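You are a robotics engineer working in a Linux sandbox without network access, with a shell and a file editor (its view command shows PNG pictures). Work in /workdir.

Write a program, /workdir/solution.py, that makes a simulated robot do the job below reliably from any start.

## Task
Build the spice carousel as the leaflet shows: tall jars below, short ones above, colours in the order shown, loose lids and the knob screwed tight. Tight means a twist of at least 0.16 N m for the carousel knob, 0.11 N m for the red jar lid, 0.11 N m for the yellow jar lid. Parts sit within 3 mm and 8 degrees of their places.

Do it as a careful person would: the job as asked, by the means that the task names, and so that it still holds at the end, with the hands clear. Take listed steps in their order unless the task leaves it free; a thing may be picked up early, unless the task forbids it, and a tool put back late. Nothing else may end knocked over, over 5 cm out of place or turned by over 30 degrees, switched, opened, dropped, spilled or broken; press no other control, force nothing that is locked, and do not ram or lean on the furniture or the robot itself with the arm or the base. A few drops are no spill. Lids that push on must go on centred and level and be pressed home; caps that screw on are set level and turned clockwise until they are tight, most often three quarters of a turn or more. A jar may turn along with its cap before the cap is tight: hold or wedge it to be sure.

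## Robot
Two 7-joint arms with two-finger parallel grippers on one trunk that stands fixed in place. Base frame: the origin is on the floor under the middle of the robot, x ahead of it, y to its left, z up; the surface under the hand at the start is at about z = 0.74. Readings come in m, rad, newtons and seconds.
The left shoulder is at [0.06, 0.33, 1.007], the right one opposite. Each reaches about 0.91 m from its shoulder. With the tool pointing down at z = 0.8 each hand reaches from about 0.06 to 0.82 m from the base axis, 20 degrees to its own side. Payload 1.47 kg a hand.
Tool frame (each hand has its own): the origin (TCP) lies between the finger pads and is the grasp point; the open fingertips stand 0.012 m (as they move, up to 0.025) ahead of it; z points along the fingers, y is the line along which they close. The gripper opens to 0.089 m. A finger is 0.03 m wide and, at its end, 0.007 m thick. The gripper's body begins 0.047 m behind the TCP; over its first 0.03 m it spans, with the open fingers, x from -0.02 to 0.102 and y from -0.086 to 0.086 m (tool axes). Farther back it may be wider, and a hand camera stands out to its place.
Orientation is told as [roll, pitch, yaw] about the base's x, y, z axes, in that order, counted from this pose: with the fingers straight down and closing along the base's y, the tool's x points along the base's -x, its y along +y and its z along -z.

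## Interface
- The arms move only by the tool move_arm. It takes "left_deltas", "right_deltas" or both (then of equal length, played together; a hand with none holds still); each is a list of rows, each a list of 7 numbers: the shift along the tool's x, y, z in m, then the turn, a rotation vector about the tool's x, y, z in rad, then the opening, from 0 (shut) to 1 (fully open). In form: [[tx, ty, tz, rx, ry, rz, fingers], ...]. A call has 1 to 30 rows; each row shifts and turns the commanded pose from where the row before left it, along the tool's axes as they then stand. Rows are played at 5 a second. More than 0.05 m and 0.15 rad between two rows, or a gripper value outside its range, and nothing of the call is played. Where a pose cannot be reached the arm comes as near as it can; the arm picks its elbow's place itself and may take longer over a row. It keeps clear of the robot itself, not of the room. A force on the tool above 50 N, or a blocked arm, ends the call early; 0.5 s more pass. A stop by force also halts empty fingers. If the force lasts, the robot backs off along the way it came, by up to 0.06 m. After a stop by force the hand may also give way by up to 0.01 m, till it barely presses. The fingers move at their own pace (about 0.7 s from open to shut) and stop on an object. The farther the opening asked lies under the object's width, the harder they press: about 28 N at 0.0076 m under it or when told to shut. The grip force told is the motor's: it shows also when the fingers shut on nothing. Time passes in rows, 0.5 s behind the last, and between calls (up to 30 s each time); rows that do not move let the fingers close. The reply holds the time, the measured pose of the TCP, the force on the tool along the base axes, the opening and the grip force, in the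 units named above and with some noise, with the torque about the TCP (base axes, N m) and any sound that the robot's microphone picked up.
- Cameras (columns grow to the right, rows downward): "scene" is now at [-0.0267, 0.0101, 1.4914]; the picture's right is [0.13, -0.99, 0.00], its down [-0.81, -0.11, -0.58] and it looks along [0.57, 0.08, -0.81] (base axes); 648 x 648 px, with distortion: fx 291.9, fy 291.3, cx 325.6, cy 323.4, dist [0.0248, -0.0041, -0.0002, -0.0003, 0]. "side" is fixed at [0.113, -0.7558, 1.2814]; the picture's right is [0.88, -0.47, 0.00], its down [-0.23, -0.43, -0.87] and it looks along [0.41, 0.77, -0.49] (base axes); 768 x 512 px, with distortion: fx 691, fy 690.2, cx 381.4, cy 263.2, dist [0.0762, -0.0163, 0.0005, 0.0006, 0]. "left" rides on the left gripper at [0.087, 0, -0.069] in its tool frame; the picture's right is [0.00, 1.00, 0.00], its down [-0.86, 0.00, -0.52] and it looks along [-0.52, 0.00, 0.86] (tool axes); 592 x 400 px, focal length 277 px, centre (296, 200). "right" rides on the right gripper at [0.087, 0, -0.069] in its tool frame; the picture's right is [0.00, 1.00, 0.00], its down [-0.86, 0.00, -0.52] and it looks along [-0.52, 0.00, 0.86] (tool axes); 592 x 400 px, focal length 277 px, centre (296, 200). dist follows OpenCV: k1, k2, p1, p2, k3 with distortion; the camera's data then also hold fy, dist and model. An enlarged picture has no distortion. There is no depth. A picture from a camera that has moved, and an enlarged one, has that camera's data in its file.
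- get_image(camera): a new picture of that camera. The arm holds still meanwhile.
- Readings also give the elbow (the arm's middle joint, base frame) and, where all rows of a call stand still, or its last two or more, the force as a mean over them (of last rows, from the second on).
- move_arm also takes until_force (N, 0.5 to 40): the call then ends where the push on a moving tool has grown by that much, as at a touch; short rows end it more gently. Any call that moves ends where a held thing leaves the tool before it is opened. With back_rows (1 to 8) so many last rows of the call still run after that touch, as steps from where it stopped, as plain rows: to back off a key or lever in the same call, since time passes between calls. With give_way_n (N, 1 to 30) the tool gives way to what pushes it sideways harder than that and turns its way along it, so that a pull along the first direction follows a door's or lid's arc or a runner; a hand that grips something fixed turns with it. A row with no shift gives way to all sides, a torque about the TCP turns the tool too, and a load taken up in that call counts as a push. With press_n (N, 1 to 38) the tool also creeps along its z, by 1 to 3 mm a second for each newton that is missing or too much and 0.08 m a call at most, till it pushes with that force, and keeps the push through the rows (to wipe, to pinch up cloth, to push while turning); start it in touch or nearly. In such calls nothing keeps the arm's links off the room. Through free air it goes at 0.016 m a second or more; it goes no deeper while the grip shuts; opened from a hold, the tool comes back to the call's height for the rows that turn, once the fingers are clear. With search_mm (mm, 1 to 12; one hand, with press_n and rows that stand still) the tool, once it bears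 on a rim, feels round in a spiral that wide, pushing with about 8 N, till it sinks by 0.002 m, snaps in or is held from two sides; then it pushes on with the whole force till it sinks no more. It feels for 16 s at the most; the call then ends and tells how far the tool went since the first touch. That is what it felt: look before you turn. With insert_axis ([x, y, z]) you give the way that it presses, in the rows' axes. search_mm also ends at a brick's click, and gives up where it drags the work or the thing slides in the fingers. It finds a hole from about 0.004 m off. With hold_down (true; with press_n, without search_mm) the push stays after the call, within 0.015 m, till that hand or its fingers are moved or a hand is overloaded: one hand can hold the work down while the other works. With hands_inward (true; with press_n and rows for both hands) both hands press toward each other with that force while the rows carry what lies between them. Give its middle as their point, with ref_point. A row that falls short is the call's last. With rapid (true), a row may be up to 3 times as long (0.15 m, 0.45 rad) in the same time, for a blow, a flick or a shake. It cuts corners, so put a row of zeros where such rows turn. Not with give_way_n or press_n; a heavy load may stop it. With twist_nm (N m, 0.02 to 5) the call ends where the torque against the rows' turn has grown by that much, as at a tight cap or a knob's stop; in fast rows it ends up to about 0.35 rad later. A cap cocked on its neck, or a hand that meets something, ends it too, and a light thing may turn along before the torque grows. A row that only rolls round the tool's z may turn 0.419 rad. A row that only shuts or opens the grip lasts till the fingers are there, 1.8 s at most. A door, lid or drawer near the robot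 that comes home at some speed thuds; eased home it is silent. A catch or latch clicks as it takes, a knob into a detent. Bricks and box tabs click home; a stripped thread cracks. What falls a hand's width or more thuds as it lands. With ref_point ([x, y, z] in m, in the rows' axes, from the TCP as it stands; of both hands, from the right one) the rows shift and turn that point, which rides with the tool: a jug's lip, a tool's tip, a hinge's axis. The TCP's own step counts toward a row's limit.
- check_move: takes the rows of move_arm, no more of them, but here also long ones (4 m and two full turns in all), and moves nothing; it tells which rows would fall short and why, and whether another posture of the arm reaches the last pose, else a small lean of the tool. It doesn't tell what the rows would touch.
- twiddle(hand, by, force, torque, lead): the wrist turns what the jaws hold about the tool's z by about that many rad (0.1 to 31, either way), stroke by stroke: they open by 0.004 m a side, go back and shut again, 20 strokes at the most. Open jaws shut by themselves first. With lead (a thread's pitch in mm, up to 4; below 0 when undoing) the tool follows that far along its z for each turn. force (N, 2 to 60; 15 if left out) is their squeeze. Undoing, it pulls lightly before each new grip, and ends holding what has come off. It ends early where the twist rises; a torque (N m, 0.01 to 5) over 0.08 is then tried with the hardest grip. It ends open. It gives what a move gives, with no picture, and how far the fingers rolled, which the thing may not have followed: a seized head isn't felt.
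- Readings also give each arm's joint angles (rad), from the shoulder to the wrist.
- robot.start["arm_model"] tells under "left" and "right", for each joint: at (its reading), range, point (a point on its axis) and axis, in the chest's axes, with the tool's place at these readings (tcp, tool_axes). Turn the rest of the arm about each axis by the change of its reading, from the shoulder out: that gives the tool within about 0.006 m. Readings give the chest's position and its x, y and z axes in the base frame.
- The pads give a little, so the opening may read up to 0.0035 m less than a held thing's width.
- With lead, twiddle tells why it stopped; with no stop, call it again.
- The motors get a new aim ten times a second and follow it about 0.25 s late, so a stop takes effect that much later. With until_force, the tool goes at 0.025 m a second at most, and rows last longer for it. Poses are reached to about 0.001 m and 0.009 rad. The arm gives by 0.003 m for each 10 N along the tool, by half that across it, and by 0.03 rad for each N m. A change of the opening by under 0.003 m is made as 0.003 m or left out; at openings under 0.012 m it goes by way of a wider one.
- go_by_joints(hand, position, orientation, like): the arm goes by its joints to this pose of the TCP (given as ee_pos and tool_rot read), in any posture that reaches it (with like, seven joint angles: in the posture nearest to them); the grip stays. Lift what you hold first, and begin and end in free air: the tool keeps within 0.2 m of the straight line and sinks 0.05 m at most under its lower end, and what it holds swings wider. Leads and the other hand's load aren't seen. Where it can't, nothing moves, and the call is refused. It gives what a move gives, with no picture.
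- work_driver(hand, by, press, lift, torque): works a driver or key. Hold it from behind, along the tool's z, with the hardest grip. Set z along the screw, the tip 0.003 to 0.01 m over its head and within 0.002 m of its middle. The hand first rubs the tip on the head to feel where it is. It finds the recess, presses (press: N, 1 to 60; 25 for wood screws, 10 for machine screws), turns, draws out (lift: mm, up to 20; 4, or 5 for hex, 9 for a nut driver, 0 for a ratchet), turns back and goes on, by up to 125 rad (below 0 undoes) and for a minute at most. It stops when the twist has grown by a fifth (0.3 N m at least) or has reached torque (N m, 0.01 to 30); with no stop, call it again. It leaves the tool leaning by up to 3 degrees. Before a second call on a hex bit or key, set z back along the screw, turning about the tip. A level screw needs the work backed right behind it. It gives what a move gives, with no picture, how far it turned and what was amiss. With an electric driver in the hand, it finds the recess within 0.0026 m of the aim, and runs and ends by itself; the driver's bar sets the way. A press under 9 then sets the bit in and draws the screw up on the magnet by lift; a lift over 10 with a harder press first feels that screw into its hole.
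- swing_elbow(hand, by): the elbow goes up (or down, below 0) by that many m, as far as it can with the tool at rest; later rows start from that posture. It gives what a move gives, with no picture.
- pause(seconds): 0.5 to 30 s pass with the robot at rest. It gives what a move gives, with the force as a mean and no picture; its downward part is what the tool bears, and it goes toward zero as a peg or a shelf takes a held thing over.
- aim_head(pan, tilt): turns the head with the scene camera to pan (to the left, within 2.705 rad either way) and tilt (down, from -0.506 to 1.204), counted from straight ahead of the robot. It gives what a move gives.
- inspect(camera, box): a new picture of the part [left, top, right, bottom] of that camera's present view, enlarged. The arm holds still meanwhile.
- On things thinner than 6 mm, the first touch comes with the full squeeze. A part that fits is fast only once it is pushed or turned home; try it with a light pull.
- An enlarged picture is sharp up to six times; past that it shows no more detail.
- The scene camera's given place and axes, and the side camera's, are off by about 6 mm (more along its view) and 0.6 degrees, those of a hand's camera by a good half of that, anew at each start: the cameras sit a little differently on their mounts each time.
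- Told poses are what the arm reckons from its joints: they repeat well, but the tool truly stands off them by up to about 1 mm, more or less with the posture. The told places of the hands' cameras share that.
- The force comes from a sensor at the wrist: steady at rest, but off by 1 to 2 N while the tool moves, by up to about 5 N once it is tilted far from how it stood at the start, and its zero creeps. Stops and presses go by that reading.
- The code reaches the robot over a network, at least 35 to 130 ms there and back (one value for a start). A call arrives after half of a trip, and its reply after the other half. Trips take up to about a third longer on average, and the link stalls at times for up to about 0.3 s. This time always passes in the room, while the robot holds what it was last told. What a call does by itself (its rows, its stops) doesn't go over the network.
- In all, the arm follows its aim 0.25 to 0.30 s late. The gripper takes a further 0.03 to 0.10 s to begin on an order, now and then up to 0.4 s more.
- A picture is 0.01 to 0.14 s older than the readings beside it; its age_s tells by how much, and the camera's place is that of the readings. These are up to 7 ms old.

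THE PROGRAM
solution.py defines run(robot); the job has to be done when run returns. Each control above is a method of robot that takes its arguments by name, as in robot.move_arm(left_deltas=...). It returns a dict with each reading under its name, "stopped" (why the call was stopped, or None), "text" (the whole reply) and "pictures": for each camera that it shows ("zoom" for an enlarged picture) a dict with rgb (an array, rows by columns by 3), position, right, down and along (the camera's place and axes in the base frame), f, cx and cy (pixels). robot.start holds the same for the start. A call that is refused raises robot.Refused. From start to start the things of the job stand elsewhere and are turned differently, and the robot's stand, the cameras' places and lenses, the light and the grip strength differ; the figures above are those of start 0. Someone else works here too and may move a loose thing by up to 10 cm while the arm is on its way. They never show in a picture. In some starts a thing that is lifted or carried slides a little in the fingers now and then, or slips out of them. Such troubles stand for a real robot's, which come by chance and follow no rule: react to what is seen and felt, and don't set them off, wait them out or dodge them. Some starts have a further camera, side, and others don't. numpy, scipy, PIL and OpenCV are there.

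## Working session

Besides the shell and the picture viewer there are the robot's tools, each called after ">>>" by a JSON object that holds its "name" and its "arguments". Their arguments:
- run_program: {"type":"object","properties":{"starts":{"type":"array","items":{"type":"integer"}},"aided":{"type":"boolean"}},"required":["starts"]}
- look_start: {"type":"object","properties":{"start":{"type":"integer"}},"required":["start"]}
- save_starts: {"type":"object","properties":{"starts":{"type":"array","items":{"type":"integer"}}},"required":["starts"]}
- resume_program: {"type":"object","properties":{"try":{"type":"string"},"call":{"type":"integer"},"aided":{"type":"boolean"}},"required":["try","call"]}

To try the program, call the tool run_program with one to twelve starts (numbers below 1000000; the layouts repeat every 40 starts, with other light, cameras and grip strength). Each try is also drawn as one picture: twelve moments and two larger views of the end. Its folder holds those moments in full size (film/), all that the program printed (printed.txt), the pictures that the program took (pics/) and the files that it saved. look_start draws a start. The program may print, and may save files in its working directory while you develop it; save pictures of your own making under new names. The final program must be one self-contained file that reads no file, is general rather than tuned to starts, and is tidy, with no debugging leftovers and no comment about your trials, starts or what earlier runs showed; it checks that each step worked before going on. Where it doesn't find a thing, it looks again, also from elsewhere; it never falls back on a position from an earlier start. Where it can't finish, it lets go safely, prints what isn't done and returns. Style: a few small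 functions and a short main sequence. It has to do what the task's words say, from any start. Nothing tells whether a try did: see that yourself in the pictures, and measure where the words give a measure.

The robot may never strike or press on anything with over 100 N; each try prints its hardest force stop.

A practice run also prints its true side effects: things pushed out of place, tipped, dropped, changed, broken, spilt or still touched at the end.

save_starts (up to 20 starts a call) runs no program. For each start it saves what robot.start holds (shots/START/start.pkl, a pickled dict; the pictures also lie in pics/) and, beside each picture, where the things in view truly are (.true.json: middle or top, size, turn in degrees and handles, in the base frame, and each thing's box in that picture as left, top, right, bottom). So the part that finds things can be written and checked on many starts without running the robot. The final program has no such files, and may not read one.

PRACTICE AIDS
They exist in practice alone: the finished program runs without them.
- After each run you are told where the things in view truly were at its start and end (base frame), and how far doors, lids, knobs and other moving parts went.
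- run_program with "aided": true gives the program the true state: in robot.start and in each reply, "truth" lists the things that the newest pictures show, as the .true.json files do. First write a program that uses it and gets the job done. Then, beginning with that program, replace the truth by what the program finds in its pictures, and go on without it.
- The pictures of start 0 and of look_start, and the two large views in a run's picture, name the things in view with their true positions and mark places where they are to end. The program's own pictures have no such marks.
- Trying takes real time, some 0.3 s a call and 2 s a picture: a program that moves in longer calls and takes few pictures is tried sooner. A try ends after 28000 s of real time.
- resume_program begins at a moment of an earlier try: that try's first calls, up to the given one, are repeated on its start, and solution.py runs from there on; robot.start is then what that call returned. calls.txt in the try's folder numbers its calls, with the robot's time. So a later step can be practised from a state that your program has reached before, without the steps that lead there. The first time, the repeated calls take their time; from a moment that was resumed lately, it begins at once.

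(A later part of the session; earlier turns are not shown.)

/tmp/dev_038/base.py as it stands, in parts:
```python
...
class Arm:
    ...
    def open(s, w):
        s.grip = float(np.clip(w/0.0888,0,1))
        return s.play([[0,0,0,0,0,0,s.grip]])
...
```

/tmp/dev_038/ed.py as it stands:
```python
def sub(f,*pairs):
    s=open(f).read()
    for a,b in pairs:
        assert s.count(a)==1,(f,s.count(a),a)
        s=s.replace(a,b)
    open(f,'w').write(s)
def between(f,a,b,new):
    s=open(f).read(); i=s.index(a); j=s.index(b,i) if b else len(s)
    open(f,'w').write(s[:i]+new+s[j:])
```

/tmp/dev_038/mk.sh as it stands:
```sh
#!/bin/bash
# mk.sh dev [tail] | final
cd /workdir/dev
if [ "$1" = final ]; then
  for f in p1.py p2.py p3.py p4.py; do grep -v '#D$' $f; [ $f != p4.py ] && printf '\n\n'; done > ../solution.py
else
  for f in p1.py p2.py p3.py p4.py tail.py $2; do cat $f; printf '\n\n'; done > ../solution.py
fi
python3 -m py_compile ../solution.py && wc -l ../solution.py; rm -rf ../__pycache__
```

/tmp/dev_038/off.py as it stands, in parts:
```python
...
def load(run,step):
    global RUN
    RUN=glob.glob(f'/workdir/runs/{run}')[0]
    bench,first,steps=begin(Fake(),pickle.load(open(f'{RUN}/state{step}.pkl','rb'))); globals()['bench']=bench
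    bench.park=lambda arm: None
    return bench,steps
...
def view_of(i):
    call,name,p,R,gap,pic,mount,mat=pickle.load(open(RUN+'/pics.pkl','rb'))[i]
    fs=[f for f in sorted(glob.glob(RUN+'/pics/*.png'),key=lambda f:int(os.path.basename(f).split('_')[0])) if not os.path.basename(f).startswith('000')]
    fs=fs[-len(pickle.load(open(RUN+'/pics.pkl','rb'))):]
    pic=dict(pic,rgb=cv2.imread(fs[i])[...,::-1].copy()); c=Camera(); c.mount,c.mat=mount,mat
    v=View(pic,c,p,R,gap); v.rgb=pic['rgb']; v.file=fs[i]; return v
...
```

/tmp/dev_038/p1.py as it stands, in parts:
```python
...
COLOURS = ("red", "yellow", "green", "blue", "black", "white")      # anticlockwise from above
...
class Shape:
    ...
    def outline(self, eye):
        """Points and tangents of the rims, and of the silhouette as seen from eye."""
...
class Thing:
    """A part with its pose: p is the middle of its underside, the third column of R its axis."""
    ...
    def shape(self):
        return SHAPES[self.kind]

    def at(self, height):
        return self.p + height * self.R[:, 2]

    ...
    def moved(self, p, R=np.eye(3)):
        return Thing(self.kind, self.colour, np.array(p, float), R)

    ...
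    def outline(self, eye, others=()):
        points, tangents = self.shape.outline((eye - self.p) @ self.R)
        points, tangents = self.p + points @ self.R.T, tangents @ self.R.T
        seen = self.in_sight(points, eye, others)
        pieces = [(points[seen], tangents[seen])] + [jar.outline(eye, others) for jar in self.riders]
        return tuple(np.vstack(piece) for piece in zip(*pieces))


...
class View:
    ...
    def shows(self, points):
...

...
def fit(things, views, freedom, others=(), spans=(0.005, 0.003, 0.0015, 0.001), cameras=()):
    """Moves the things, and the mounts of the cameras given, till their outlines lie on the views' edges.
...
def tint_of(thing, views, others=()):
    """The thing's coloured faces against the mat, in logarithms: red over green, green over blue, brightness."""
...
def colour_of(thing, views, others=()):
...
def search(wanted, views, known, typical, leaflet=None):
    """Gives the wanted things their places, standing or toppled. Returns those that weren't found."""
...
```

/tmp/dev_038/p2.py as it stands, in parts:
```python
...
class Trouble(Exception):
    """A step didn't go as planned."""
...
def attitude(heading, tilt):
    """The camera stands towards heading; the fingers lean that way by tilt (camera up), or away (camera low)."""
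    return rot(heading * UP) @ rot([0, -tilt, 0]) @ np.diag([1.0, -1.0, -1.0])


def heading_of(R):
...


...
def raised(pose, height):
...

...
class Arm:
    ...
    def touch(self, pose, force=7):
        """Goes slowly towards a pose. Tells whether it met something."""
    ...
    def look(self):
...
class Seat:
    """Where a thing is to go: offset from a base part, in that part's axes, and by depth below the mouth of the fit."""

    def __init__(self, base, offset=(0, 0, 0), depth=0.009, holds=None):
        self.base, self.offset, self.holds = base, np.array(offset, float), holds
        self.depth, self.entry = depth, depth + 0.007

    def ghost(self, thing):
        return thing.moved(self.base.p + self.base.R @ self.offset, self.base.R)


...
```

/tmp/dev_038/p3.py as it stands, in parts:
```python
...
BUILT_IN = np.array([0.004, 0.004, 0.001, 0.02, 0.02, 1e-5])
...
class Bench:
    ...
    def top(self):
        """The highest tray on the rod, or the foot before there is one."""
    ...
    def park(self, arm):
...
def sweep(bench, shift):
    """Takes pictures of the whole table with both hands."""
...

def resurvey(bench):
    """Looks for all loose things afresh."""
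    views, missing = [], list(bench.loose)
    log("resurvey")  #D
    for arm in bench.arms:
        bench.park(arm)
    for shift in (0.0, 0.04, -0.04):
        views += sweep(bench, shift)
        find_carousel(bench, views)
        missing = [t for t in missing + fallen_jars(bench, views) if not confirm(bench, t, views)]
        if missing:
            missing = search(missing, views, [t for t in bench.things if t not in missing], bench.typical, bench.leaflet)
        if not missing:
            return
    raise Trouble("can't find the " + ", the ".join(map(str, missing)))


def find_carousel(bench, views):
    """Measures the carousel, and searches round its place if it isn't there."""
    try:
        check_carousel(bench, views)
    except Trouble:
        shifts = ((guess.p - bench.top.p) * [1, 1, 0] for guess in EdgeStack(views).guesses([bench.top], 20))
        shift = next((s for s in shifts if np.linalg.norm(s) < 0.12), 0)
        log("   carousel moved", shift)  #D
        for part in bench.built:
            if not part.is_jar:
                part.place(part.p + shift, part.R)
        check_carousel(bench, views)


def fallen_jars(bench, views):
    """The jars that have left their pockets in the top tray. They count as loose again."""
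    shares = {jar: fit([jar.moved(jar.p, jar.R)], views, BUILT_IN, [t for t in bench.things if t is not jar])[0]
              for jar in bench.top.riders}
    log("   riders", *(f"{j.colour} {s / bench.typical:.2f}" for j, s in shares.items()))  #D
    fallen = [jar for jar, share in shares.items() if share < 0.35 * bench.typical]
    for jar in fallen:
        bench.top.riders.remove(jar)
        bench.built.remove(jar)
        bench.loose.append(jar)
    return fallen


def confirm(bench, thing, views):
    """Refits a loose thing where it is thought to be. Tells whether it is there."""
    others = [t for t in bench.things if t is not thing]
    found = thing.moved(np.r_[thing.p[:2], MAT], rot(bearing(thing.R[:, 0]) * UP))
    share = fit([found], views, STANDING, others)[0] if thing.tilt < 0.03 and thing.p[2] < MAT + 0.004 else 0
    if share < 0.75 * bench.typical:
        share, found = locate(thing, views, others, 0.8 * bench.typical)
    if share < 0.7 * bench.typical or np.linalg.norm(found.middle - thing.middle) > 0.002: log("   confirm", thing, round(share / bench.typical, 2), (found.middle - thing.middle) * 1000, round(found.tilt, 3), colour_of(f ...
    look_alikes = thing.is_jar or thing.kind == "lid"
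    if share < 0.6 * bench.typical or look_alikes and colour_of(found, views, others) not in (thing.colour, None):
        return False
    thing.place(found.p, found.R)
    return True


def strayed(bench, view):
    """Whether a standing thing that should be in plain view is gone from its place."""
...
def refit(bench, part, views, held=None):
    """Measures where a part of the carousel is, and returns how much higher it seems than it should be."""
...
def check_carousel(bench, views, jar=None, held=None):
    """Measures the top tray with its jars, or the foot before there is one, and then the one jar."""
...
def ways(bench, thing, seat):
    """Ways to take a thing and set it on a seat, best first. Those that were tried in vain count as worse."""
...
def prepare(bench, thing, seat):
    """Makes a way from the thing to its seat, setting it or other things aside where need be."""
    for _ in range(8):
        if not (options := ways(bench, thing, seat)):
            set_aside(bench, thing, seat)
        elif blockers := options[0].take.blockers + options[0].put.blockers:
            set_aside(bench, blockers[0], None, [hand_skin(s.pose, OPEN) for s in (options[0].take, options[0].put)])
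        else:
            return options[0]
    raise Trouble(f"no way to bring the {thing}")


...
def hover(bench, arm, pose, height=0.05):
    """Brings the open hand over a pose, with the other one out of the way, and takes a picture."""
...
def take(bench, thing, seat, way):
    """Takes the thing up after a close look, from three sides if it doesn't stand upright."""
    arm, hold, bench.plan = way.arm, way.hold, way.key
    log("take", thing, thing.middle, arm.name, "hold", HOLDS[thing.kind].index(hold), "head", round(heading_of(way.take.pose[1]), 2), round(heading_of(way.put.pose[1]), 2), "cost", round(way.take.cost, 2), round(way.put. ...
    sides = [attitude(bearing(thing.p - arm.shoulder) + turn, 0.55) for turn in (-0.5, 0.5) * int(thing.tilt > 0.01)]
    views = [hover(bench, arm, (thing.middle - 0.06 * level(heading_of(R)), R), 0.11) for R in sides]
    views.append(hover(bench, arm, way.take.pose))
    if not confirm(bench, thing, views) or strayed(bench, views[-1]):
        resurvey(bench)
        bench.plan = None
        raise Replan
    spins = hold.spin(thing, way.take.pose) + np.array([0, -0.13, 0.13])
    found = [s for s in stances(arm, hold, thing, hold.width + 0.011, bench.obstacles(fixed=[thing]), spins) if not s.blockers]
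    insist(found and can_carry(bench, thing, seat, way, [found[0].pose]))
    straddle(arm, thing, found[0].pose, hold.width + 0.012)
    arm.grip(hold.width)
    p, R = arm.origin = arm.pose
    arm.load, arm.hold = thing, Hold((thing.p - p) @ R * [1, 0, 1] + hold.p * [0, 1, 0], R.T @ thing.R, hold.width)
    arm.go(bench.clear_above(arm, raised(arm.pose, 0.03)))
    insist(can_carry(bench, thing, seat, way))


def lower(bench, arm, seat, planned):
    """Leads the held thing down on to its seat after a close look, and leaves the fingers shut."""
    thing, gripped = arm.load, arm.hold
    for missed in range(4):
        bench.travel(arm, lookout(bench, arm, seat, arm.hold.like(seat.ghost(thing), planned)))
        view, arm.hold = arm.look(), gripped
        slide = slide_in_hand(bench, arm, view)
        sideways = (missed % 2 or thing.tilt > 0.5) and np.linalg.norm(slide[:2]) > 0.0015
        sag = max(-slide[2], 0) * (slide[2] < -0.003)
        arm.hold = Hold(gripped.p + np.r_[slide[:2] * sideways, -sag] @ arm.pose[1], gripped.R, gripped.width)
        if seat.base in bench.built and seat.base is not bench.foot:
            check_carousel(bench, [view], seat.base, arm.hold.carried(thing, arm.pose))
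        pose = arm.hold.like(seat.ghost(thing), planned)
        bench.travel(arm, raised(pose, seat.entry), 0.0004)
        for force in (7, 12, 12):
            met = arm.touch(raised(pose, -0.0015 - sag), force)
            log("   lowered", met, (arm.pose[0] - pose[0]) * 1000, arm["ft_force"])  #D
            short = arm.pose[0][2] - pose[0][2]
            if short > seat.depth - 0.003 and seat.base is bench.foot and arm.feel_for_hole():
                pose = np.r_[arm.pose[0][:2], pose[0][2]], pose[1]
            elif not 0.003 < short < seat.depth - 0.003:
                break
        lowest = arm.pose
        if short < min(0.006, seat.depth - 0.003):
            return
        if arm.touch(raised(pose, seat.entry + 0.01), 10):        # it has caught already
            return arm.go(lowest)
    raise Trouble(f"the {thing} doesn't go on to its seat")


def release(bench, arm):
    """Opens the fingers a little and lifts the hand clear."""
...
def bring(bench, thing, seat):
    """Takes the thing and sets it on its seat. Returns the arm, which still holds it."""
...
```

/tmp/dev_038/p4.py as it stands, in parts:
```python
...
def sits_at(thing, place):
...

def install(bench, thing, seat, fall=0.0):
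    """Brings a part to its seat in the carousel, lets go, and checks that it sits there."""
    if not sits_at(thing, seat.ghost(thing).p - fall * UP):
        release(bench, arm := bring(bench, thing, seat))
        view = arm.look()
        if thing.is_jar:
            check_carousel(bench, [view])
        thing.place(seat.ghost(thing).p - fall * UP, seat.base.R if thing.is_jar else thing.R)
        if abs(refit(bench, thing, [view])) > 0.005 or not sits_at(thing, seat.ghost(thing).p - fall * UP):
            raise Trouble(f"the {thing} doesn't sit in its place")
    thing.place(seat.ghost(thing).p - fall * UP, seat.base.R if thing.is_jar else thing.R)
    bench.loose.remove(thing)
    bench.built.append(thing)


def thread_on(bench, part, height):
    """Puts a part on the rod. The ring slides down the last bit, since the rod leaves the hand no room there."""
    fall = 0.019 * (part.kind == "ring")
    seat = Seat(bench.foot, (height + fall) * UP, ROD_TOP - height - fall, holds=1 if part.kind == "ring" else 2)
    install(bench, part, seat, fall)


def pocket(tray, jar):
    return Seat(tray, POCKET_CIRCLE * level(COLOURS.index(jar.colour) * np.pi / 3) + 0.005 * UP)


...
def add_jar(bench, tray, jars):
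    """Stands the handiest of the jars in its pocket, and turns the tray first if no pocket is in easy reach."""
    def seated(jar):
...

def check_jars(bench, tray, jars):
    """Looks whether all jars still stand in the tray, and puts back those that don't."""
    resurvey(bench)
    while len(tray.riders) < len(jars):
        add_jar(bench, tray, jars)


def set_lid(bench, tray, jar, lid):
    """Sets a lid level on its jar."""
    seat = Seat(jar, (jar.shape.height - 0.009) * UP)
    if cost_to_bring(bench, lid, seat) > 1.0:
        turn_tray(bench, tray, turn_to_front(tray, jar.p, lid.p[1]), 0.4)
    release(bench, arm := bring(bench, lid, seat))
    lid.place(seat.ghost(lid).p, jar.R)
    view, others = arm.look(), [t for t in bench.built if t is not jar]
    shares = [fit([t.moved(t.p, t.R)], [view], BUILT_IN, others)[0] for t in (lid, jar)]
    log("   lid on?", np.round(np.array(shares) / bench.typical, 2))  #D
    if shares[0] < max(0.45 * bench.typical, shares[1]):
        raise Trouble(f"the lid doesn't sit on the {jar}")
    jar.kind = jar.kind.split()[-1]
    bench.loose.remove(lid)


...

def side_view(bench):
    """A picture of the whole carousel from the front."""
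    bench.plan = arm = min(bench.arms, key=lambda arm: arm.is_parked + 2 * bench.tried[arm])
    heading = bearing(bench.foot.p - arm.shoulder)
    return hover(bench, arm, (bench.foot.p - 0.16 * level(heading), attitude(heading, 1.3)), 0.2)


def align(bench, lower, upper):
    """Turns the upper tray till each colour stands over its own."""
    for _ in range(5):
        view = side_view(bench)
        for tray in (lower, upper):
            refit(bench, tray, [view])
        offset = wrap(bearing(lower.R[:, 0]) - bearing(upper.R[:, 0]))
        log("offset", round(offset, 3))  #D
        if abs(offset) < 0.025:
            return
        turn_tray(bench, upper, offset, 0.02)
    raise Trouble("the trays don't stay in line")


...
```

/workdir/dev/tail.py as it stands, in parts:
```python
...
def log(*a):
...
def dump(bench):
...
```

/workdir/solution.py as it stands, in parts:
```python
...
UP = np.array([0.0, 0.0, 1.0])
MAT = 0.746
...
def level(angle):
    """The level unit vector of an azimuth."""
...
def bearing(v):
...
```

```bash
cd /workdir/dev; cat > st2.py <<'EOF'
from off import *
import off, re
from multiprocessing import Pool
def work(run):
    out=[]
    L=open(f'/workdir/runs/{run}/log.txt').read()
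    for step in [*range(2,8),*range(15,21)]:
        m=re.search(rf'== {step} .*?(?=\n== )',L,re.S)
        if not m or not os.path.exists(f'/workdir/runs/{run}/state{step+1}.pkl'): continue
        last=re.findall(r'\[\d+/(\d+)\]    refit (\w+) .*jar',m.group(0))
        if not last: continue
        bench,steps=off.load(run,step+1); v=off.view_of(int(last[-1][0])); tray=bench.top
        jar=tray.riders[-1]
        def test(j,others):
            a=j.moved(j.p,j.R); s=fit([a],[v],BUILT_IN,others)[0]/bench.typical
            lid=Thing('lid',None,j.at(j.shape.height-0.014),j.R)
            P,_=j.outline(v.p,others); n=v.shows(P).sum()
            b=j.moved(j.p,j.R); s2=fit([b],[v],BUILT_IN/4,others,(0.003,0.0015,0.001))[0]/bench.typical
            return round(s,2),round(s2,2),n,colour_of(j,[v],others),tint_of(j,[v],others).round(2),((a.middle-j.middle)*1000).round(1)
        out.append((run,step,'pos',str(jar),*test(jar,[t for t in bench.things if t is not jar])))
        for c in set(COLOURS)-{j.colour for j in tray.riders}:
            g=Thing('tall' if step<10 else 'short',c); g=pocket(tray,g).ghost(g)
            out.append((run,step,'neg',str(g),*test(g,bench.things)))
    return out
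if __name__=='__main__':
    runs=[os.path.basename(r) for r in sorted(glob.glob('/workdir/runs/038_start*'))]
    R=sum(Pool(6).map(work,runs),[]); pickle.dump(R,open('/tmp/st2.pkl','wb'))
    for tag in ('pos','neg'):
        S=[r for r in R if r[2]==tag and r[6]>60]
        print(tag,len(S),np.percentile([r[4] for r in S],[0,2,5,10,50,90,95,98,100]),np.percentile([r[5] for r in S],[0,2,5,10,50,90,95,98,100]))
    for r in R:
        if r[2]=='pos' and (r[4]<0.8 or r[7]!=r[3].split()[0] or r[7]=='white'): print(*r)
    print(Counter(r[7] for r in R if r[2]=='neg'))
    for r in R:
        if r[2]=='neg' and r[4]>0.62: print(*r)
EOF
nproc; python3 st2.py
```

```text
2
pos 125 [0.63   0.8596 0.932  0.95   1.08   1.146  1.188  1.2052 1.22  ] [0.54   0.814  0.942  0.984  1.08   1.16   1.178  1.2052 1.22  ]
neg 320 [0.24   0.3038 0.33   0.38   0.575  0.74   0.79   0.84   0.87  ] [0.18   0.2438 0.28   0.319  0.485  0.68   0.72   0.7624 0.84  ]
038_start20 2 pos white tall jar 1.21 1.14 132 white [ 0.   -0.01  0.43] [ 0.7  0.2 -0.2]
038_start20 6 pos yellow open tall jar 1.22 1.22 174 None [0. 0. 0.] [0.1 0.4 0.4]
038_start20 7 pos red open tall jar 1.11 1.16 174 None [0. 0. 0.] [ 1.1  0.2 -0.6]
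038_start20 17 pos red open short jar 1.02 1.17 157 None [0. 0. 0.] [0.3 0.5 1. ]
038_start20 18 pos white short jar 1.11 1.06 111 white [-0.02 -0.01  0.49] [ 0.5  0.  -0.2]
038_start21 2 pos white tall jar 1.03 1.03 125 white [-0.   -0.05  0.57] [ 0.3 -1.5 -0.4]
038_start21 5 pos red open tall jar 1.09 1.04 174 None [0. 0. 0.] [ 0.8  1.7 -0. ]
038_start21 7 pos yellow open tall jar 1.12 1.03 172 None [0. 0. 0.] [ 0.6 -0.4 -0.1]
038_start21 17 pos white short jar 0.97 0.99 106 white [-0.02 -0.01  0.53] [0.1 0.6 0.3]
038_start21 20 pos red open short jar 1.09 1.11 156 None [0. 0. 0.] [0.5 0.3 0.2]
038_start22 4 pos red open tall jar 1.06 1.01 177 None [0. 0. 0.] [ 0.  -1.4 -0.2]
038_start22 5 pos yellow open tall jar 1.11 1.04 176 None [0. 0. 0.] [-0.5 -0.5 -0.6]
038_start22 6 pos white tall jar 1.1 1.07 132 white [-0.05 -0.09  0.71] [0.3 1.8 0.1]
038_start22 17 pos red open short jar 0.99 0.99 160 None [0. 0. 0.] [0.6 1.  0.3]
038_start22 19 pos white short jar 0.99 0.98 108 white [-0.04 -0.05  0.55] [-0.1  0.1  0.7]
038_start23 2 pos yellow open tall jar 1.05 1.09 177 None [0. 0. 0.] [ 0.3 -0.4 -0.4]
038_start23 5 pos red open tall jar 1.08 1.12 178 None [0. 0. 0.] [ 0.6 -0.4  0.1]
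038_start23 7 pos white tall jar 1.08 1.11 88 white [ 0.02 -0.01  0.55] [ 0.1 -0.8  0.7]
038_start23 15 pos white short jar 1.01 1.0 82 white [0.06 0.04 0.34] [ 0.9 -0.3  0.2]
038_start23 19 pos red open short jar 0.95 0.84 84 None [0. 0. 0.] [-1.2 -0.9 -0.4]
038_start25 2 pos white tall jar 0.63 0.54 124 wood [ 0.2   0.26 -0.  ] [ 2.2 -1.7 -0. ]
038_start25 4 pos red open tall jar 1.05 1.07 174 None [0. 0. 0.] [ 0.3 -0.1  0.2]
038_start25 5 pos yellow open tall jar 0.98 1.05 177 None [0. 0. 0.] [0.9 1.8 0.6]
038_start25 18 pos red open short jar 1.1 1.08 157 None [0. 0. 0.] [ 0.5 -1.2  0.4]
038_start25 20 pos white short jar 1.08 1.08 54 white [-0.01 -0.03  0.58] [-0.1  0.3  0.1]
038_start26 3 pos white tall jar 1.11 1.11 56 white [0.06 0.06 0.17] [-0.6 -1.2  0.3]
038_start26 5 pos yellow open tall jar 0.85 0.85 84 None [0. 0. 0.] [ 0.2  0.2 -0.4]
038_start26 17 pos red open short jar 1.02 1.04 159 None [0. 0. 0.] [-0.4 -0.2  0.7]
038_start26 20 pos white short jar 0.64 0.54 31 wood [ 0.28  0.38 -0.49] [ 0.3 -1.6 -0.2]
038_start28 4 pos red open tall jar 0.98 0.98 84 None [0. 0. 0.] [ 0.1 -0.2  0.4]
038_start28 5 pos yellow open tall jar 1.05 1.02 84 None [0. 0. 0.] [ 0.7 -0.3  0.2]
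038_start28 7 pos white tall jar 1.09 1.1 129 white [0.04 0.03 0.29] [-0.7 -1.4 -0.6]
038_start28 16 pos red open short jar 1.09 1.06 160 None [0. 0. 0.] [ 0.3 -0.2  0.3]
038_start28 19 pos white short jar 1.07 1.06 35 white [0.01 0.03 0.27] [ 0.2 -0.1 -0.2]
038_start30 2 pos white tall jar 1.06 1.1 133 white [0.04 0.03 0.26] [-0.8  0.2 -0.3]
038_start30 5 pos yellow open tall jar 1.2 1.2 174 None [0. 0. 0.] [ 0.   0.5 -0.2]
038_start30 6 pos red open tall jar 1.18 1.16 167 None [0. 0. 0.] [ 1.  -1.2 -1.1]
038_start30 15 pos red open short jar 1.02 1.02 159 None [0. 0. 0.] [1.3 0.3 0.8]
038_start30 19 pos white short jar 1.12 1.09 53 white [ 0.02 -0.02  0.53] [0.2 0.  0.4]
038_start32 4 pos yellow open tall jar 1.02 1.05 179 None [0. 0. 0.] [ 0.6 -0.9 -0.6]
038_start32 6 pos red open tall jar 0.77 0.77 84 None [0. 0. 0.] [-0.3  0.7 -0. ]
038_start32 7 pos white tall jar 1.08 1.08 65 white [-0.03 -0.08  0.73] [ 0.2 -0.1  0.1]
038_start32 17 pos white short jar 0.95 0.94 107 white [ 0.01 -0.01  0.36] [0.8 0.4 1.1]
038_start32 20 pos red open short jar 1.13 1.12 148 None [0. 0. 0.] [ 0.9 -0.2  0.1]
038_start35 2 pos white tall jar 1.14 1.15 133 white [-0.    0.01  0.39] [-0.5 -0.7 -0.9]
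038_start35 4 pos yellow open tall jar 1.02 1.0 176 None [0. 0. 0.] [0.5 0.6 0.6]
038_start35 5 pos red open tall jar 1.13 1.08 174 None [0. 0. 0.] [ 0.4  0.7 -0.6]
038_start35 15 pos red open short jar 1.06 1.04 155 None [0. 0. 0.] [ 1.1 -0.   0.4]
038_start35 20 pos white short jar 1.07 0.95 35 white [0.07 0.08 0.1 ] [-1.   0.2  1.7]
038_start37 3 pos red open tall jar 1.15 1.16 173 None [0. 0. 0.] [ 0.3 -0.3  0.1]
038_start37 4 pos yellow open tall jar 1.05 1.12 175 None [0. 0. 0.] [ 0.3 -0.7 -0.7]
038_start37 7 pos white tall jar 1.16 1.12 52 white [0.02 0.06 0.36] [0.7 1.4 0.1]
038_start37 18 pos red open short jar 1.12 1.13 155 None [0. 0. 0.] [ 0.3 -0.   0.9]
038_start37 20 pos white short jar 1.03 1.02 32 white [-0.04 -0.06  0.7 ] [ 0.2 -0.9 -0.9]
038_start38 2 pos white tall jar 1.06 1.01 133 white [0.06 0.03 0.22] [ 1.2 -0.   0.1]
038_start38 6 pos red open tall jar 1.03 1.03 178 None [0. 0. 0.] [-1.3 -0.3 -0. ]
038_start38 17 pos red open short jar 1.05 1.06 155 None [0. 0. 0.] [ 0.3 -0.3  0.3]
038_start38 20 pos white short jar 1.09 1.06 54 white [-0.01 -0.03  0.55] [-0.7  0.5 -0.3]
Counter({'wood': 206, 'white': 148, 'red': 2, 'black': 2, None: 2})
038_start20 2 neg yellow tall jar 0.79 0.64 131 white [ 0.    0.03 -0.15] [-2.2 -0.9  0.2]
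038_start20 3 neg yellow tall jar 0.63 0.51 120 wood [ 0.24  0.34 -0.23] [-2.1  0.5 -0.1]
038_start20 5 neg red tall jar 0.65 0.46 118 wood [ 0.22  0.29 -0.35] [2.  2.  0.1]
038_start20 5 neg yellow tall jar 0.7 0.56 134 white [-0.06 -0.02 -0.09] [-2.2  1.5  0.1]
038_start20 15 neg blue short jar 0.82 0.61 99 wood [ 0.21  0.29 -0.04] [ 0.5 -3.9 -0.1]
038_start20 15 neg green short jar 0.8 0.69 99 wood [0.21 0.33 0.03] [-1.4 -1.9 -0.4]
038_start20 15 neg yellow short jar 0.65 0.45 103 wood [ 0.23  0.38 -0.12] [-2.  -0.1  0.2]
038_start20 15 neg white short jar 0.68 0.68 112 wood [ 0.22  0.35 -0.17] [-0.1  1.9 -0.1]
038_start20 16 neg red short jar 0.67 0.62 106 wood [ 0.25  0.43 -0.45] [ 1.6  1.7 -0.1]
038_start20 16 neg green short jar 0.64 0.5 105 wood [ 0.2   0.23 -0.16] [ 3.9 -3.1  0. ]
038_start20 18 neg blue short jar 0.68 0.71 115 white [0.   0.   0.13] [ 0.6 -1.4  0.1]
038_start20 18 neg green short jar 0.85 0.75 96 wood [ 0.21  0.32 -0.01] [-0.7 -1.9 -0.5]
038_start21 3 neg red tall jar 0.72 0.51 120 white [ 0.08  0.09 -0.19] [-0.7  1.7  0.5]
038_start21 15 neg white short jar 0.78 0.84 73 wood [ 0.24  0.37 -0.19] [ 0.5 -0.8 -0.1]
038_start21 16 neg blue short jar 0.74 0.68 112 wood [ 0.27  0.52 -0.78] [0.5 2.5 0.2]
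038_start21 16 neg red short jar 0.73 0.58 99 wood [ 0.23  0.36 -0.11] [-2.8 -0.9  0.5]
038_start21 18 neg red short jar 0.74 0.67 88 wood [ 0.11  0.18 -0.03] [-0.9 -2.2  0.1]
038_start21 18 neg yellow short jar 0.66 0.64 110 white [-0.08 -0.05  0.2 ] [ 0.8 -1.9 -0. ]
038_start21 19 neg red short jar 0.68 0.63 107 wood [ 0.24  0.42 -0.43] [-1.3  1.4  1.1]
038_start22 2 neg white tall jar 0.69 0.43 135 wood [ 0.28  0.34 -0.48] [-2.4 -1.9 -0. ]
038_start22 3 neg white tall jar 0.64 0.45 116 wood [ 0.23  0.35 -0.22] [-2.5  0.7  0.4]
038_start22 3 neg black tall jar 0.66 0.4 136 white [-0.04 -0.   -0.11] [0.1 2.5 0.6]
038_start22 4 neg black tall jar 0.65 0.52 137 wood [ 0.21  0.24 -0.2 ] [1.9 1.3 0.1]
038_start22 5 neg white tall jar 0.7 0.53 133 white [-0.04 -0.01 -0.12] [-2.2  0.7  0.9]
038_start22 5 neg black tall jar 0.7 0.6 116 wood [ 0.25  0.32 -0.49] [ 0.4  1.6 -0.2]
038_start22 15 neg blue short jar 0.65 0.6 115 wood [0.2  0.27 0.06] [-0.1 -2.4  0.2]
038_start22 16 neg blue short jar 0.87 0.7 108 wood [ 0.26  0.45 -0.38] [-0.7  2.   0.5]
038_start22 17 neg blue short jar 0.79 0.77 96 wood [ 0.22  0.33 -0.1 ] [-1.4 -1.9 -0.4]
038_start22 17 neg green short jar 0.7 0.64 111 wood [ 0.24  0.32 -0.31] [-1.6  0.1  0.2]
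038_start22 18 neg blue short jar 0.77 0.63 111 wood [ 0.19  0.25 -0.3 ] [ 2.5 -2.   0.5]
038_start23 2 neg red tall jar 0.65 0.65 89 wood [ 0.24  0.37 -0.17] [ 0.1 -1.2  0.1]
038_start23 2 neg white tall jar 0.85 0.79 120 wood [ 0.19  0.3  -0.08] [-1.   0.3  0. ]
038_start23 3 neg white tall jar 0.66 0.43 134 wood [ 0.27  0.39 -0.35] [-1.7 -2.3  0.2]
038_start23 5 neg white tall jar 0.76 0.58 55 wood [ 0.24  0.33 -0.64] [1.8 0.6 0.1]
038_start23 15 neg red short jar 0.73 0.52 90 wood [ 0.31  0.48 -0.38] [-1.7  0.4 -0.4]
038_start23 16 neg blue short jar 0.66 0.65 117 white [-0.04  0.    0.12] [ 0.4 -1.6  0.4]
038_start23 16 neg yellow short jar 0.75 0.71 95 wood [ 0.27  0.46 -0.43] [-1.8 -1.2 -0.1]
038_start23 16 neg red short jar 0.8 0.84 98 wood [ 0.24  0.36 -0.12] [-1.6  0.8  0.6]
038_start23 16 neg green short jar 0.66 0.62 119 white [-0.05  0.    0.11] [-0.8 -1.8  0.2]
038_start23 17 neg yellow short jar 0.87 0.68 105 wood [ 0.26  0.45 -0.59] [ 0.   1.8 -0.1]
038_start23 19 neg yellow short jar 0.66 0.61 112 wood [ 0.3   0.42 -0.42] [-0.4 -2.  -0. ]
038_start25 4 neg black tall jar 0.72 0.38 117 wood [ 0.23  0.38 -0.3 ] [-2.   1.   0.1]
038_start25 5 neg black tall jar 0.63 0.49 109 wood [ 0.23  0.3  -0.1 ] [-1.8  0.7  0.5]
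038_start25 15 neg yellow short jar 0.65 0.6 45 white [-0.03 -0.05  0.21] [ 2.4 -2.  -0.2]
038_start25 15 neg white short jar 0.63 0.73 110 wood [ 0.25  0.32 -0.26] [ 1.1 -2.2 -0.2]
038_start25 16 neg red short jar 0.67 0.63 31 wood [ 0.27  0.43 -0.46] [-0.5 -1.  -1.1]
038_start25 17 neg blue short jar 0.66 0.63 111 white [ 0.09  0.13 -0.06] [ 0.5  1.9 -0.3]
038_start25 17 neg red short jar 0.75 0.73 103 wood [0.22 0.33 0.12] [-0.9 -1.9 -0.5]
038_start25 17 neg white short jar 0.7 0.62 98 wood [ 0.26  0.42 -0.12] [-2.2  0.2  0.6]
038_start25 18 neg white short jar 0.72 0.75 111 wood [ 0.31  0.51 -0.87] [0.4 1.4 0.6]
038_start25 19 neg white short jar 0.67 0.59 110 white [0.1 0.1 0. ] [-2.2 -1.  -0.3]
038_start26 2 neg green tall jar 0.75 0.81 111 wood [ 0.29  0.37 -0.32] [ 0.  -1.7  0. ]
038_start26 2 neg yellow tall jar 0.67 0.57 119 wood [ 0.27  0.34 -0.26] [-2.4  0.9  0.2]
038_start26 3 neg red tall jar 0.69 0.68 116 wood [ 0.32  0.48 -0.63] [-1.  -1.  -0.2]
038_start26 4 neg yellow tall jar 0.64 0.46 115 wood [ 0.28  0.4  -0.33] [-3.   0.1  0.3]
038_start26 15 neg white short jar 0.8 0.72 112 wood [ 0.28  0.4  -0.31] [-1.7  1.1  1.1]
038_start26 17 neg white short jar 0.73 0.59 111 wood [ 0.34  0.59 -0.94] [1.4 2.4 0.4]
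038_start26 18 neg white short jar 0.76 0.68 96 wood [ 0.3   0.44 -0.25] [-1.8 -0.4 -0.1]
038_start26 18 neg black short jar 0.7 0.57 115 white [ 0.01  0.   -0.15] [-1.7  1.3  0.2]
038_start26 19 neg white short jar 0.66 0.65 110 wood [ 0.26  0.31 -0.44] [ 2.5 -2.1  0.9]
038_start28 4 neg yellow tall jar 0.68 0.48 132 wood [ 0.2   0.17 -0.09] [ 2.5 -0.5  0. ]
038_start28 4 neg white tall jar 0.72 0.54 133 wood [ 0.29  0.4  -0.56] [-0.1  3.   0.2]
038_start28 15 neg black short jar 0.73 0.71 113 wood [ 0.22  0.3  -0.04] [-0.7 -2.6 -0.3]
038_start28 16 neg white short jar 0.94 0.94 55 wood [ 0.26  0.37 -0.3 ] [-0.1  1.5 -0.6]
038_start28 16 neg black short jar 0.71 0.61 121 wood [ 0.27  0.39 -0.4 ] [-2.1  1.4  0.6]
038_start28 17 neg blue short jar 0.84 0.78 115 wood [ 0.24  0.34 -0.23] [-1.7  0.8 -0.1]
038_start28 17 neg white short jar 0.78 0.71 114 wood [0.17 0.25 0.03] [-0.1 -2.4 -0.2]
038_start28 17 neg black short jar 0.84 0.74 97 wood [ 0.24  0.35 -0.13] [-2.5 -1.  -0.3]
038_start28 18 neg black short jar 0.64 0.59 111 wood [ 0.23  0.28 -0.18] [ 1.8 -3.2  0. ]
038_start28 19 neg black short jar 0.74 0.68 105 wood [ 0.29  0.46 -0.64] [-1.   0.7 -0.1]
038_start30 2 neg black tall jar 0.64 0.56 139 white [-0.02  0.02 -0.13] [ 0.8 -1.4  0.1]
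038_start30 2 neg green tall jar 0.67 0.46 113 wood [ 0.26  0.34 -0.58] [-1.4 -0.3 -0.3]
038_start30 3 neg yellow tall jar 0.66 0.38 137 wood [0.22 0.25 0.01] [2.1 1.4 0.2]
038_start30 5 neg green tall jar 0.87 0.78 110 wood [ 0.34  0.52 -0.92] [-0.4 -1.5  0.2]
038_start30 15 neg blue short jar 0.74 0.69 95 wood [ 0.29  0.4  -0.2 ] [-2.2 -1.2 -0.3]
038_start30 15 neg green short jar 0.65 0.57 115 wood [ 0.31  0.43 -0.47] [-1.4  0.9  0.6]
038_start30 15 neg black short jar 0.72 0.66 115 wood [ 0.21  0.21 -0.05] [-0.4 -2.4 -0.1]
038_start30 15 neg yellow short jar 0.63 0.66 112 wood [ 0.32  0.48 -0.5 ] [-0.3  1.5  0.5]
038_start30 15 neg white short jar 0.65 0.6 111 wood [ 0.2   0.19 -0.01] [ 1.1 -0.8 -0. ]
038_start30 17 neg blue short jar 0.64 0.49 109 wood [ 0.3   0.4  -0.52] [-0.2 -2.7  0.2]
038_start30 18 neg blue short jar 0.74 0.7 108 wood [ 0.33  0.55 -0.8 ] [-0.8  1.5  1.1]
038_start32 2 neg red tall jar 0.72 0.64 119 wood [ 0.24  0.33 -0.05] [-2.1 -0.3  0.3]
038_start32 2 neg white tall jar 0.74 0.59 112 wood [ 0.25  0.35 -0.29] [-0.1  1.3  0.2]
038_start32 3 neg green tall jar 0.63 0.45 132 white [-0.07 -0.03  0.07] [-0.  -1.6 -0.2]
038_start32 5 neg red tall jar 0.73 0.7 119 white [-0.02 -0.   -0.16] [-0.9  0.6 -0.5]
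038_start32 5 neg white tall jar 0.66 0.57 109 wood [ 0.12  0.18 -0.19] [ 0.4  2.2 -0.4]
038_start32 16 neg red short jar 0.67 0.67 96 wood [ 0.26  0.35 -0.1 ] [-0.9 -1.7  0. ]
038_start32 17 neg red short jar 0.68 0.71 111 wood [ 0.27  0.33 -0.7 ] [ 1.2 -1.6 -0.1]
038_start32 18 neg red short jar 0.65 0.57 117 wood [ 0.28  0.39 -0.2 ] [-0.6  0.4 -0.1]
038_start32 19 neg red short jar 0.76 0.62 97 wood [ 0.27  0.36 -0.31] [-1.7 -0.6 -0.1]
038_start35 2 neg yellow tall jar 0.63 0.59 133 white [-0.07 -0.02  0.03] [-0.3  1.3 -0.3]
038_start35 2 neg green tall jar 0.64 0.53 115 wood [ 0.23  0.33 -0.39] [-1.8 -0.1 -0.2]
038_start35 3 neg green tall jar 0.84 0.57 110 wood [ 0.23  0.34 -0.44] [2.1 2.9 0.2]
038_start35 15 neg white short jar 0.72 0.63 105 wood [ 0.31  0.51 -0.62] [-0.3  1.7  0.1]
038_start35 16 neg blue short jar 0.67 0.57 110 wood [ 0.18  0.24 -0.3 ] [-0.5  2.   0. ]
038_start35 16 neg yellow short jar 0.66 0.66 108 wood [0.21 0.25 0.04] [ 1.4 -1.3 -0.2]
038_start35 16 neg white short jar 0.68 0.49 93 wood [ 0.26  0.38 -0.02] [-2.8 -0.4  0.2]
038_start35 16 neg black short jar 0.79 0.64 117 wood [ 0.19  0.12 -0.27] [-1.8  0.9 -0.7]
038_start35 17 neg white short jar 0.67 0.42 110 wood [ 0.24  0.28 -0.26] [ 2.9 -3.3  0.8]
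038_start35 18 neg blue short jar 0.64 0.63 114 white [0.05 0.05 0.  ] [-0.6  1.6  0.2]
038_start35 18 neg white short jar 0.63 0.65 114 white [ 0.    0.01 -0.04] [-2.1 -0.3  0.2]
038_start37 2 neg blue tall jar 0.65 0.53 52 wood [ 0.2   0.26 -0.21] [0.  1.3 0. ]
038_start37 2 neg black tall jar 0.72 0.56 121 wood [ 0.2   0.35 -0.05] [-2.2  1.3  0.1]
038_start37 3 neg white tall jar 0.81 0.54 109 wood [ 0.26  0.41 -0.42] [-0.1  1.5  0.1]
038_start37 4 neg black tall jar 0.65 0.46 119 wood [ 0.18  0.26 -0.21] [-0.8  1.9  0.2]
038_start37 15 neg white short jar 0.76 0.68 118 wood [ 0.24  0.39 -0.14] [-1.6  1.4  0.9]
038_start37 16 neg white short jar 0.71 0.65 110 wood [ 0.23  0.31 -0.13] [ 0.8 -2.2 -0.4]
038_start37 17 neg blue short jar 0.74 0.65 113 wood [ 0.23  0.39 -0.2 ] [0.2 1.1 0.1]
038_start37 17 neg red short jar 0.72 0.75 100 wood [0.21 0.33 0.07] [-2.2 -2.1  0.7]
038_start37 17 neg white short jar 0.63 0.64 83 wood [ 0.23  0.43 -0.14] [-2.8  0.7  0.4]
038_start37 18 neg white short jar 0.77 0.75 107 wood [ 0.29  0.49 -0.88] [0.3 1.1 0.2]
038_start37 19 neg white short jar 0.79 0.72 108 white [-0.04 -0.02  0.  ] [-2.3 -1.1 -0.2]
038_start38 2 neg yellow tall jar 0.7 0.67 130 wood [ 0.29  0.39 -0.21] [-1.7 -1.3 -0.5]
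038_start38 3 neg yellow tall jar 0.63 0.55 118 wood [ 0.27  0.33 -0.21] [-2.2  0.7 -0.1]
038_start38 3 neg red tall jar 0.67 0.56 133 white [-0.02 -0.01 -0.09] [-0.4  1.6 -0.3]
038_start38 4 neg red tall jar 0.64 0.43 136 wood [ 0.22  0.16 -0.18] [1.7 1.6 0.2]
038_start38 5 neg red tall jar 0.65 0.63 119 wood [ 0.26  0.3  -0.41] [-0.7  2.  -0.2]
038_start38 15 neg white short jar 0.7 0.63 110 wood [ 0.24  0.3  -0.23] [ 2.4 -2.3  0.5]
038_start38 16 neg blue short jar 0.64 0.69 104 wood [ 0.3   0.5  -0.54] [ 0.4  2.4 -0.7]
038_start38 16 neg red short jar 0.67 0.66 118 white [-0.08 -0.03  0.25] [-0.3 -1.9  0.3]
038_start38 16 neg white short jar 0.75 0.75 87 wood [ 0.28  0.45 -0.31] [-1.9 -1.  -0.1]
038_start38 17 neg white short jar 0.7 0.53 110 wood [ 0.3   0.52 -0.68] [-0.3  2.7 -0. ]
038_start38 18 neg yellow short jar 0.65 0.66 112 white [-0.06 -0.05  0.3 ] [ 1.3 -0.9  0.1]
```

```bash
cd /workdir/dev
cat > e15.py <<'EOF'
from ed import *
sub('p2.py',
('''    """Where a thing is to go: offset from a base part, in that part's axes, and by depth below the mouth of the fit."""

    def __init__(self, base, offset=(0, 0, 0), depth=0.009, holds=None):
        self.base, self.offset, self.holds = base, np.array(offset, float), holds
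        self.depth, self.entry = depth, depth + 0.007
''','''    """Where a thing is to go: offset from a base part, in that part's axes, and by depth below the mouth of the fit.

    A thing that stops less than slack above it counts as seated."""

    def __init__(self, base, offset=(0, 0, 0), depth=0.009, slack=0.006, holds=None):
        self.base, self.offset, self.holds = base, np.array(offset, float), holds
        self.depth, self.entry, self.slack = depth, depth + 0.007, min(slack, depth - 0.003)
'''))
between('p3.py','def resurvey(bench):','def find_carousel(bench','''def resurvey(bench):
    """Looks for all loose things afresh."""
    views, missing = [], None
    log("resurvey")  #D
    for shift in (0.0, 0.04, -0.04):
        for arm in bench.arms:
            bench.park(arm)
        views += sweep(bench, shift)
        if missing is None:
            find_carousel(bench, views)
            views += count_jars(bench)
            missing = bench.loose
        missing = [t for t in missing if not confirm(bench, t, views)]
        if missing:
            missing = search(missing, views, [t for t in bench.things if t not in missing], bench.typical, bench.leaflet)
        if not missing:
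            return
    raise Trouble("can't find the " + ", the ".join(map(str, missing)))


''')
between('p3.py','def fallen_jars(bench, views):','def confirm(bench','''def face_carousel(bench, arm, tilt, back, height):
    """A picture of the carousel, taken with the hand so far before it and so high over the mat."""
    heading = bearing(bench.foot.p - arm.shoulder)
    return hover(bench, arm, (bench.foot.p - back * level(heading), attitude(heading, tilt)), height)


def shows_jar(bench, jar, views, least):
    """Whether the pictures show this jar where it should be. An empty pocket has much the same outline."""
    others = [t for t in bench.things if t is not jar]
    share = fit([seen := jar.moved(jar.p, jar.R)], views, BUILT_IN, others)[0]
    if share < 0.8 * bench.typical or colour_of(seen, views, others) not in (jar.colour, None): log("   shows?", jar, round(share / bench.typical, 2), colour_of(seen, views, others))  #D
    return share > least * bench.typical and colour_of(seen, views, others) in (jar.colour, None)


def count_jars(bench):
    """Looks at the top tray from two sides, and returns the pictures. Jars that have left it count as loose again."""
    if not (jars := bench.top.riders):
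        return []
    views = [face_carousel(bench, arm, 0.9, 0.095, jars[0].at(jars[0].shape.height)[2] - MAT + 0.09) for arm in bench.arms]
    check_carousel(bench, views)
    for jar in [jar for jar in jars if not shows_jar(bench, jar, views, 0.6)]:
        jars.remove(jar)
        bench.built.remove(jar)
        bench.loose.append(jar)
    return views


''')
sub('p3.py',
('''    """Makes a way from the thing to its seat, setting it or other things aside where need be."""
    for _ in range(8):
        if not (options := ways(bench, thing, seat)):
''','''    """Makes a way from the thing to its seat, setting it or other things aside where need be."""
    for _ in range(8):
        if thing.is_jar and thing.tilt > 0.01 or not (options := ways(bench, thing, seat)):
'''),
('''    sides = [attitude(bearing(thing.p - arm.shoulder) + turn, 0.55) for turn in (-0.5, 0.5) * int(thing.tilt > 0.01)]
    views = [hover(bench, arm, (thing.middle - 0.06 * level(heading_of(R)), R), 0.11) for R in sides]
    views.append(hover(bench, arm, way.take.pose))
    if not confirm(bench, thing, views) or strayed(bench, views[-1]):
''','''    heading, upright = bearing(thing.p - arm.shoulder), thing.tilt < 0.01
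    views = [hover(bench, arm, (thing.middle + 0.1 * level(heading + side), attitude(heading, 0.55)), 0.1)
             for side in (() if upright else (-2.2, 2.2))]
    views.append(hover(bench, arm, way.take.pose))
    if not confirm(bench, thing, views) or upright and thing.tilt > 0.01 or strayed(bench, views[-1]):
'''),
('''        sag = max(-slide[2], 0) * (slide[2] < -0.003)
''','''        sag = max(-slide[2], 0) * (missed % 2 or slide[2] < -0.003)
'''),
('''            elif not 0.003 < short < seat.depth - 0.003:
                break
        lowest = arm.pose
        if short < min(0.006, seat.depth - 0.003):
''','''            elif thing.is_jar or not 0.003 < short < seat.depth - 0.003:
                break
        lowest = arm.pose
        if short < seat.slack:
'''),
('''            met = arm.touch(raised(pose, -0.0015 - sag), force)
            log("   lowered", met, ''','''            arm.touch(raised(pose, -0.0015 - sag), force)
            log("   lowered", bool(arm.readings["stopped"]), '''))
between('p4.py','def install(bench','def thread_on(','''def install(bench, thing, seat, fall=0.0):
    """Brings a part to its seat in the carousel, lets go, and checks that it sits there."""
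    def place():
        return seat.ghost(thing).p - fall * UP, seat.base.R if thing.is_jar else thing.R

    if not sits_at(thing, place()[0]):
        release(bench, arm := bring(bench, thing, seat))
        views = [arm.look()]
        if thing.is_jar:
            check_carousel(bench, views)
        thing.place(*place())
        if thing.is_jar and not shows_jar(bench, thing, views, 0.72):
            raise Trouble(f"the {thing} isn't in its pocket")
        if abs(refit(bench, thing, views)) > 0.005 or not sits_at(thing, place()[0]):
            raise Trouble(f"the {thing} doesn't sit in its place")
    thing.place(*place())
    bench.loose.remove(thing)
    bench.built.append(thing)


''')
between('p4.py','def check_jars(bench','def set_lid(','''def check_jars(bench, tray, jars):
    """Looks whether all jars still stand in the tray, and puts back those that don't."""
    if len(tray.riders) == len(jars):
        count_jars(bench)
        if len(tray.riders) < len(jars):
            raise Trouble("a jar has left its pocket")
    while len(tray.riders) < len(jars):
        add_jar(bench, tray, jars)


''')
between('p4.py','def side_view(bench','def align(','')
sub('p4.py',
('''        view = side_view(bench)
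''','''        bench.plan = arm = min(bench.arms, key=lambda arm: arm.is_parked + 2 * bench.tried[arm])
        view = face_carousel(bench, arm, 1.3, 0.16, 0.2)
'''),
('''np.pi / 3) + 0.005 * UP)
''','''np.pi / 3) + 0.005 * UP, slack=0.0025)
'''))
EOF
python3 e15.py; cd ..; cat mk.sh; ./mk.sh dev; python3 -m pyflakes solution.py 2>&1 | head
```

```text
python3.13: No module named pyflakescat: mk.sh: No such file or directory
bash: ./mk.sh: No such file or directory
```

```bash
cd /workdir; ls dev/*.sh; cat dev/mk.sh dev/res.sh dev/lg.sh; cd dev; ./mk.sh dev; grep -c count_jars ../solution.py
```

```text
dev/last.sh
dev/lg.sh
dev/mk.sh
dev/res.sh
#!/bin/bash
# mk.sh dev [tail] | final
cd /workdir/dev
if [ "$1" = final ]; then
  for f in p1.py p2.py p3.py p4.py; do grep -v '#D$' $f; [ $f != p4.py ] && printf '\n\n'; done > ../solution.py
else
  for f in p1.py p2.py p3.py p4.py tail.py $2; do cat $f; printf '\n\n'; done > ../solution.py
fi
python3 -m py_compile ../solution.py && wc -l ../solution.py; rm -rf ../__pycache__
#!/bin/bash
# res.sh RUNFOLDER STEP [STOP] : build a solution that resumes at this step
cd /workdir/dev
python3 - $1 $2 ${3:-99} <<'P' > resume_tail.py
import sys,pickle,base64,zlib,glob
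f=glob.glob(f'/workdir/runs/{sys.argv[1]}/state{sys.argv[2]}.pkl')[0]; S=pickle.load(open(f,'rb'))
print(f"RESUME = pickle.loads(zlib.decompress(base64.b64decode({base64.b64encode(zlib.compress(pickle.dumps(S)))!r})))\nSTOP_AT = {sys.argv[3]}")
print(f, 'call',S['calls'],file=sys.stderr)
P
./mk.sh dev resume_tail.py
#!/bin/bash
# lg.sh RUN : troubles of all tries of a run, with context
for d in /workdir/runs/$1_*; do echo "#### $(basename $d) $(tail -1 $d/log.txt)"; grep -B${2:-2} -E "^Trouble|Traceback|Error|resurvey$" $d/log.txt | grep -v '^--' | cut -c1-${3:-170} | uniq | head -${4:-24}; done
1794 ../solution.py
3
```

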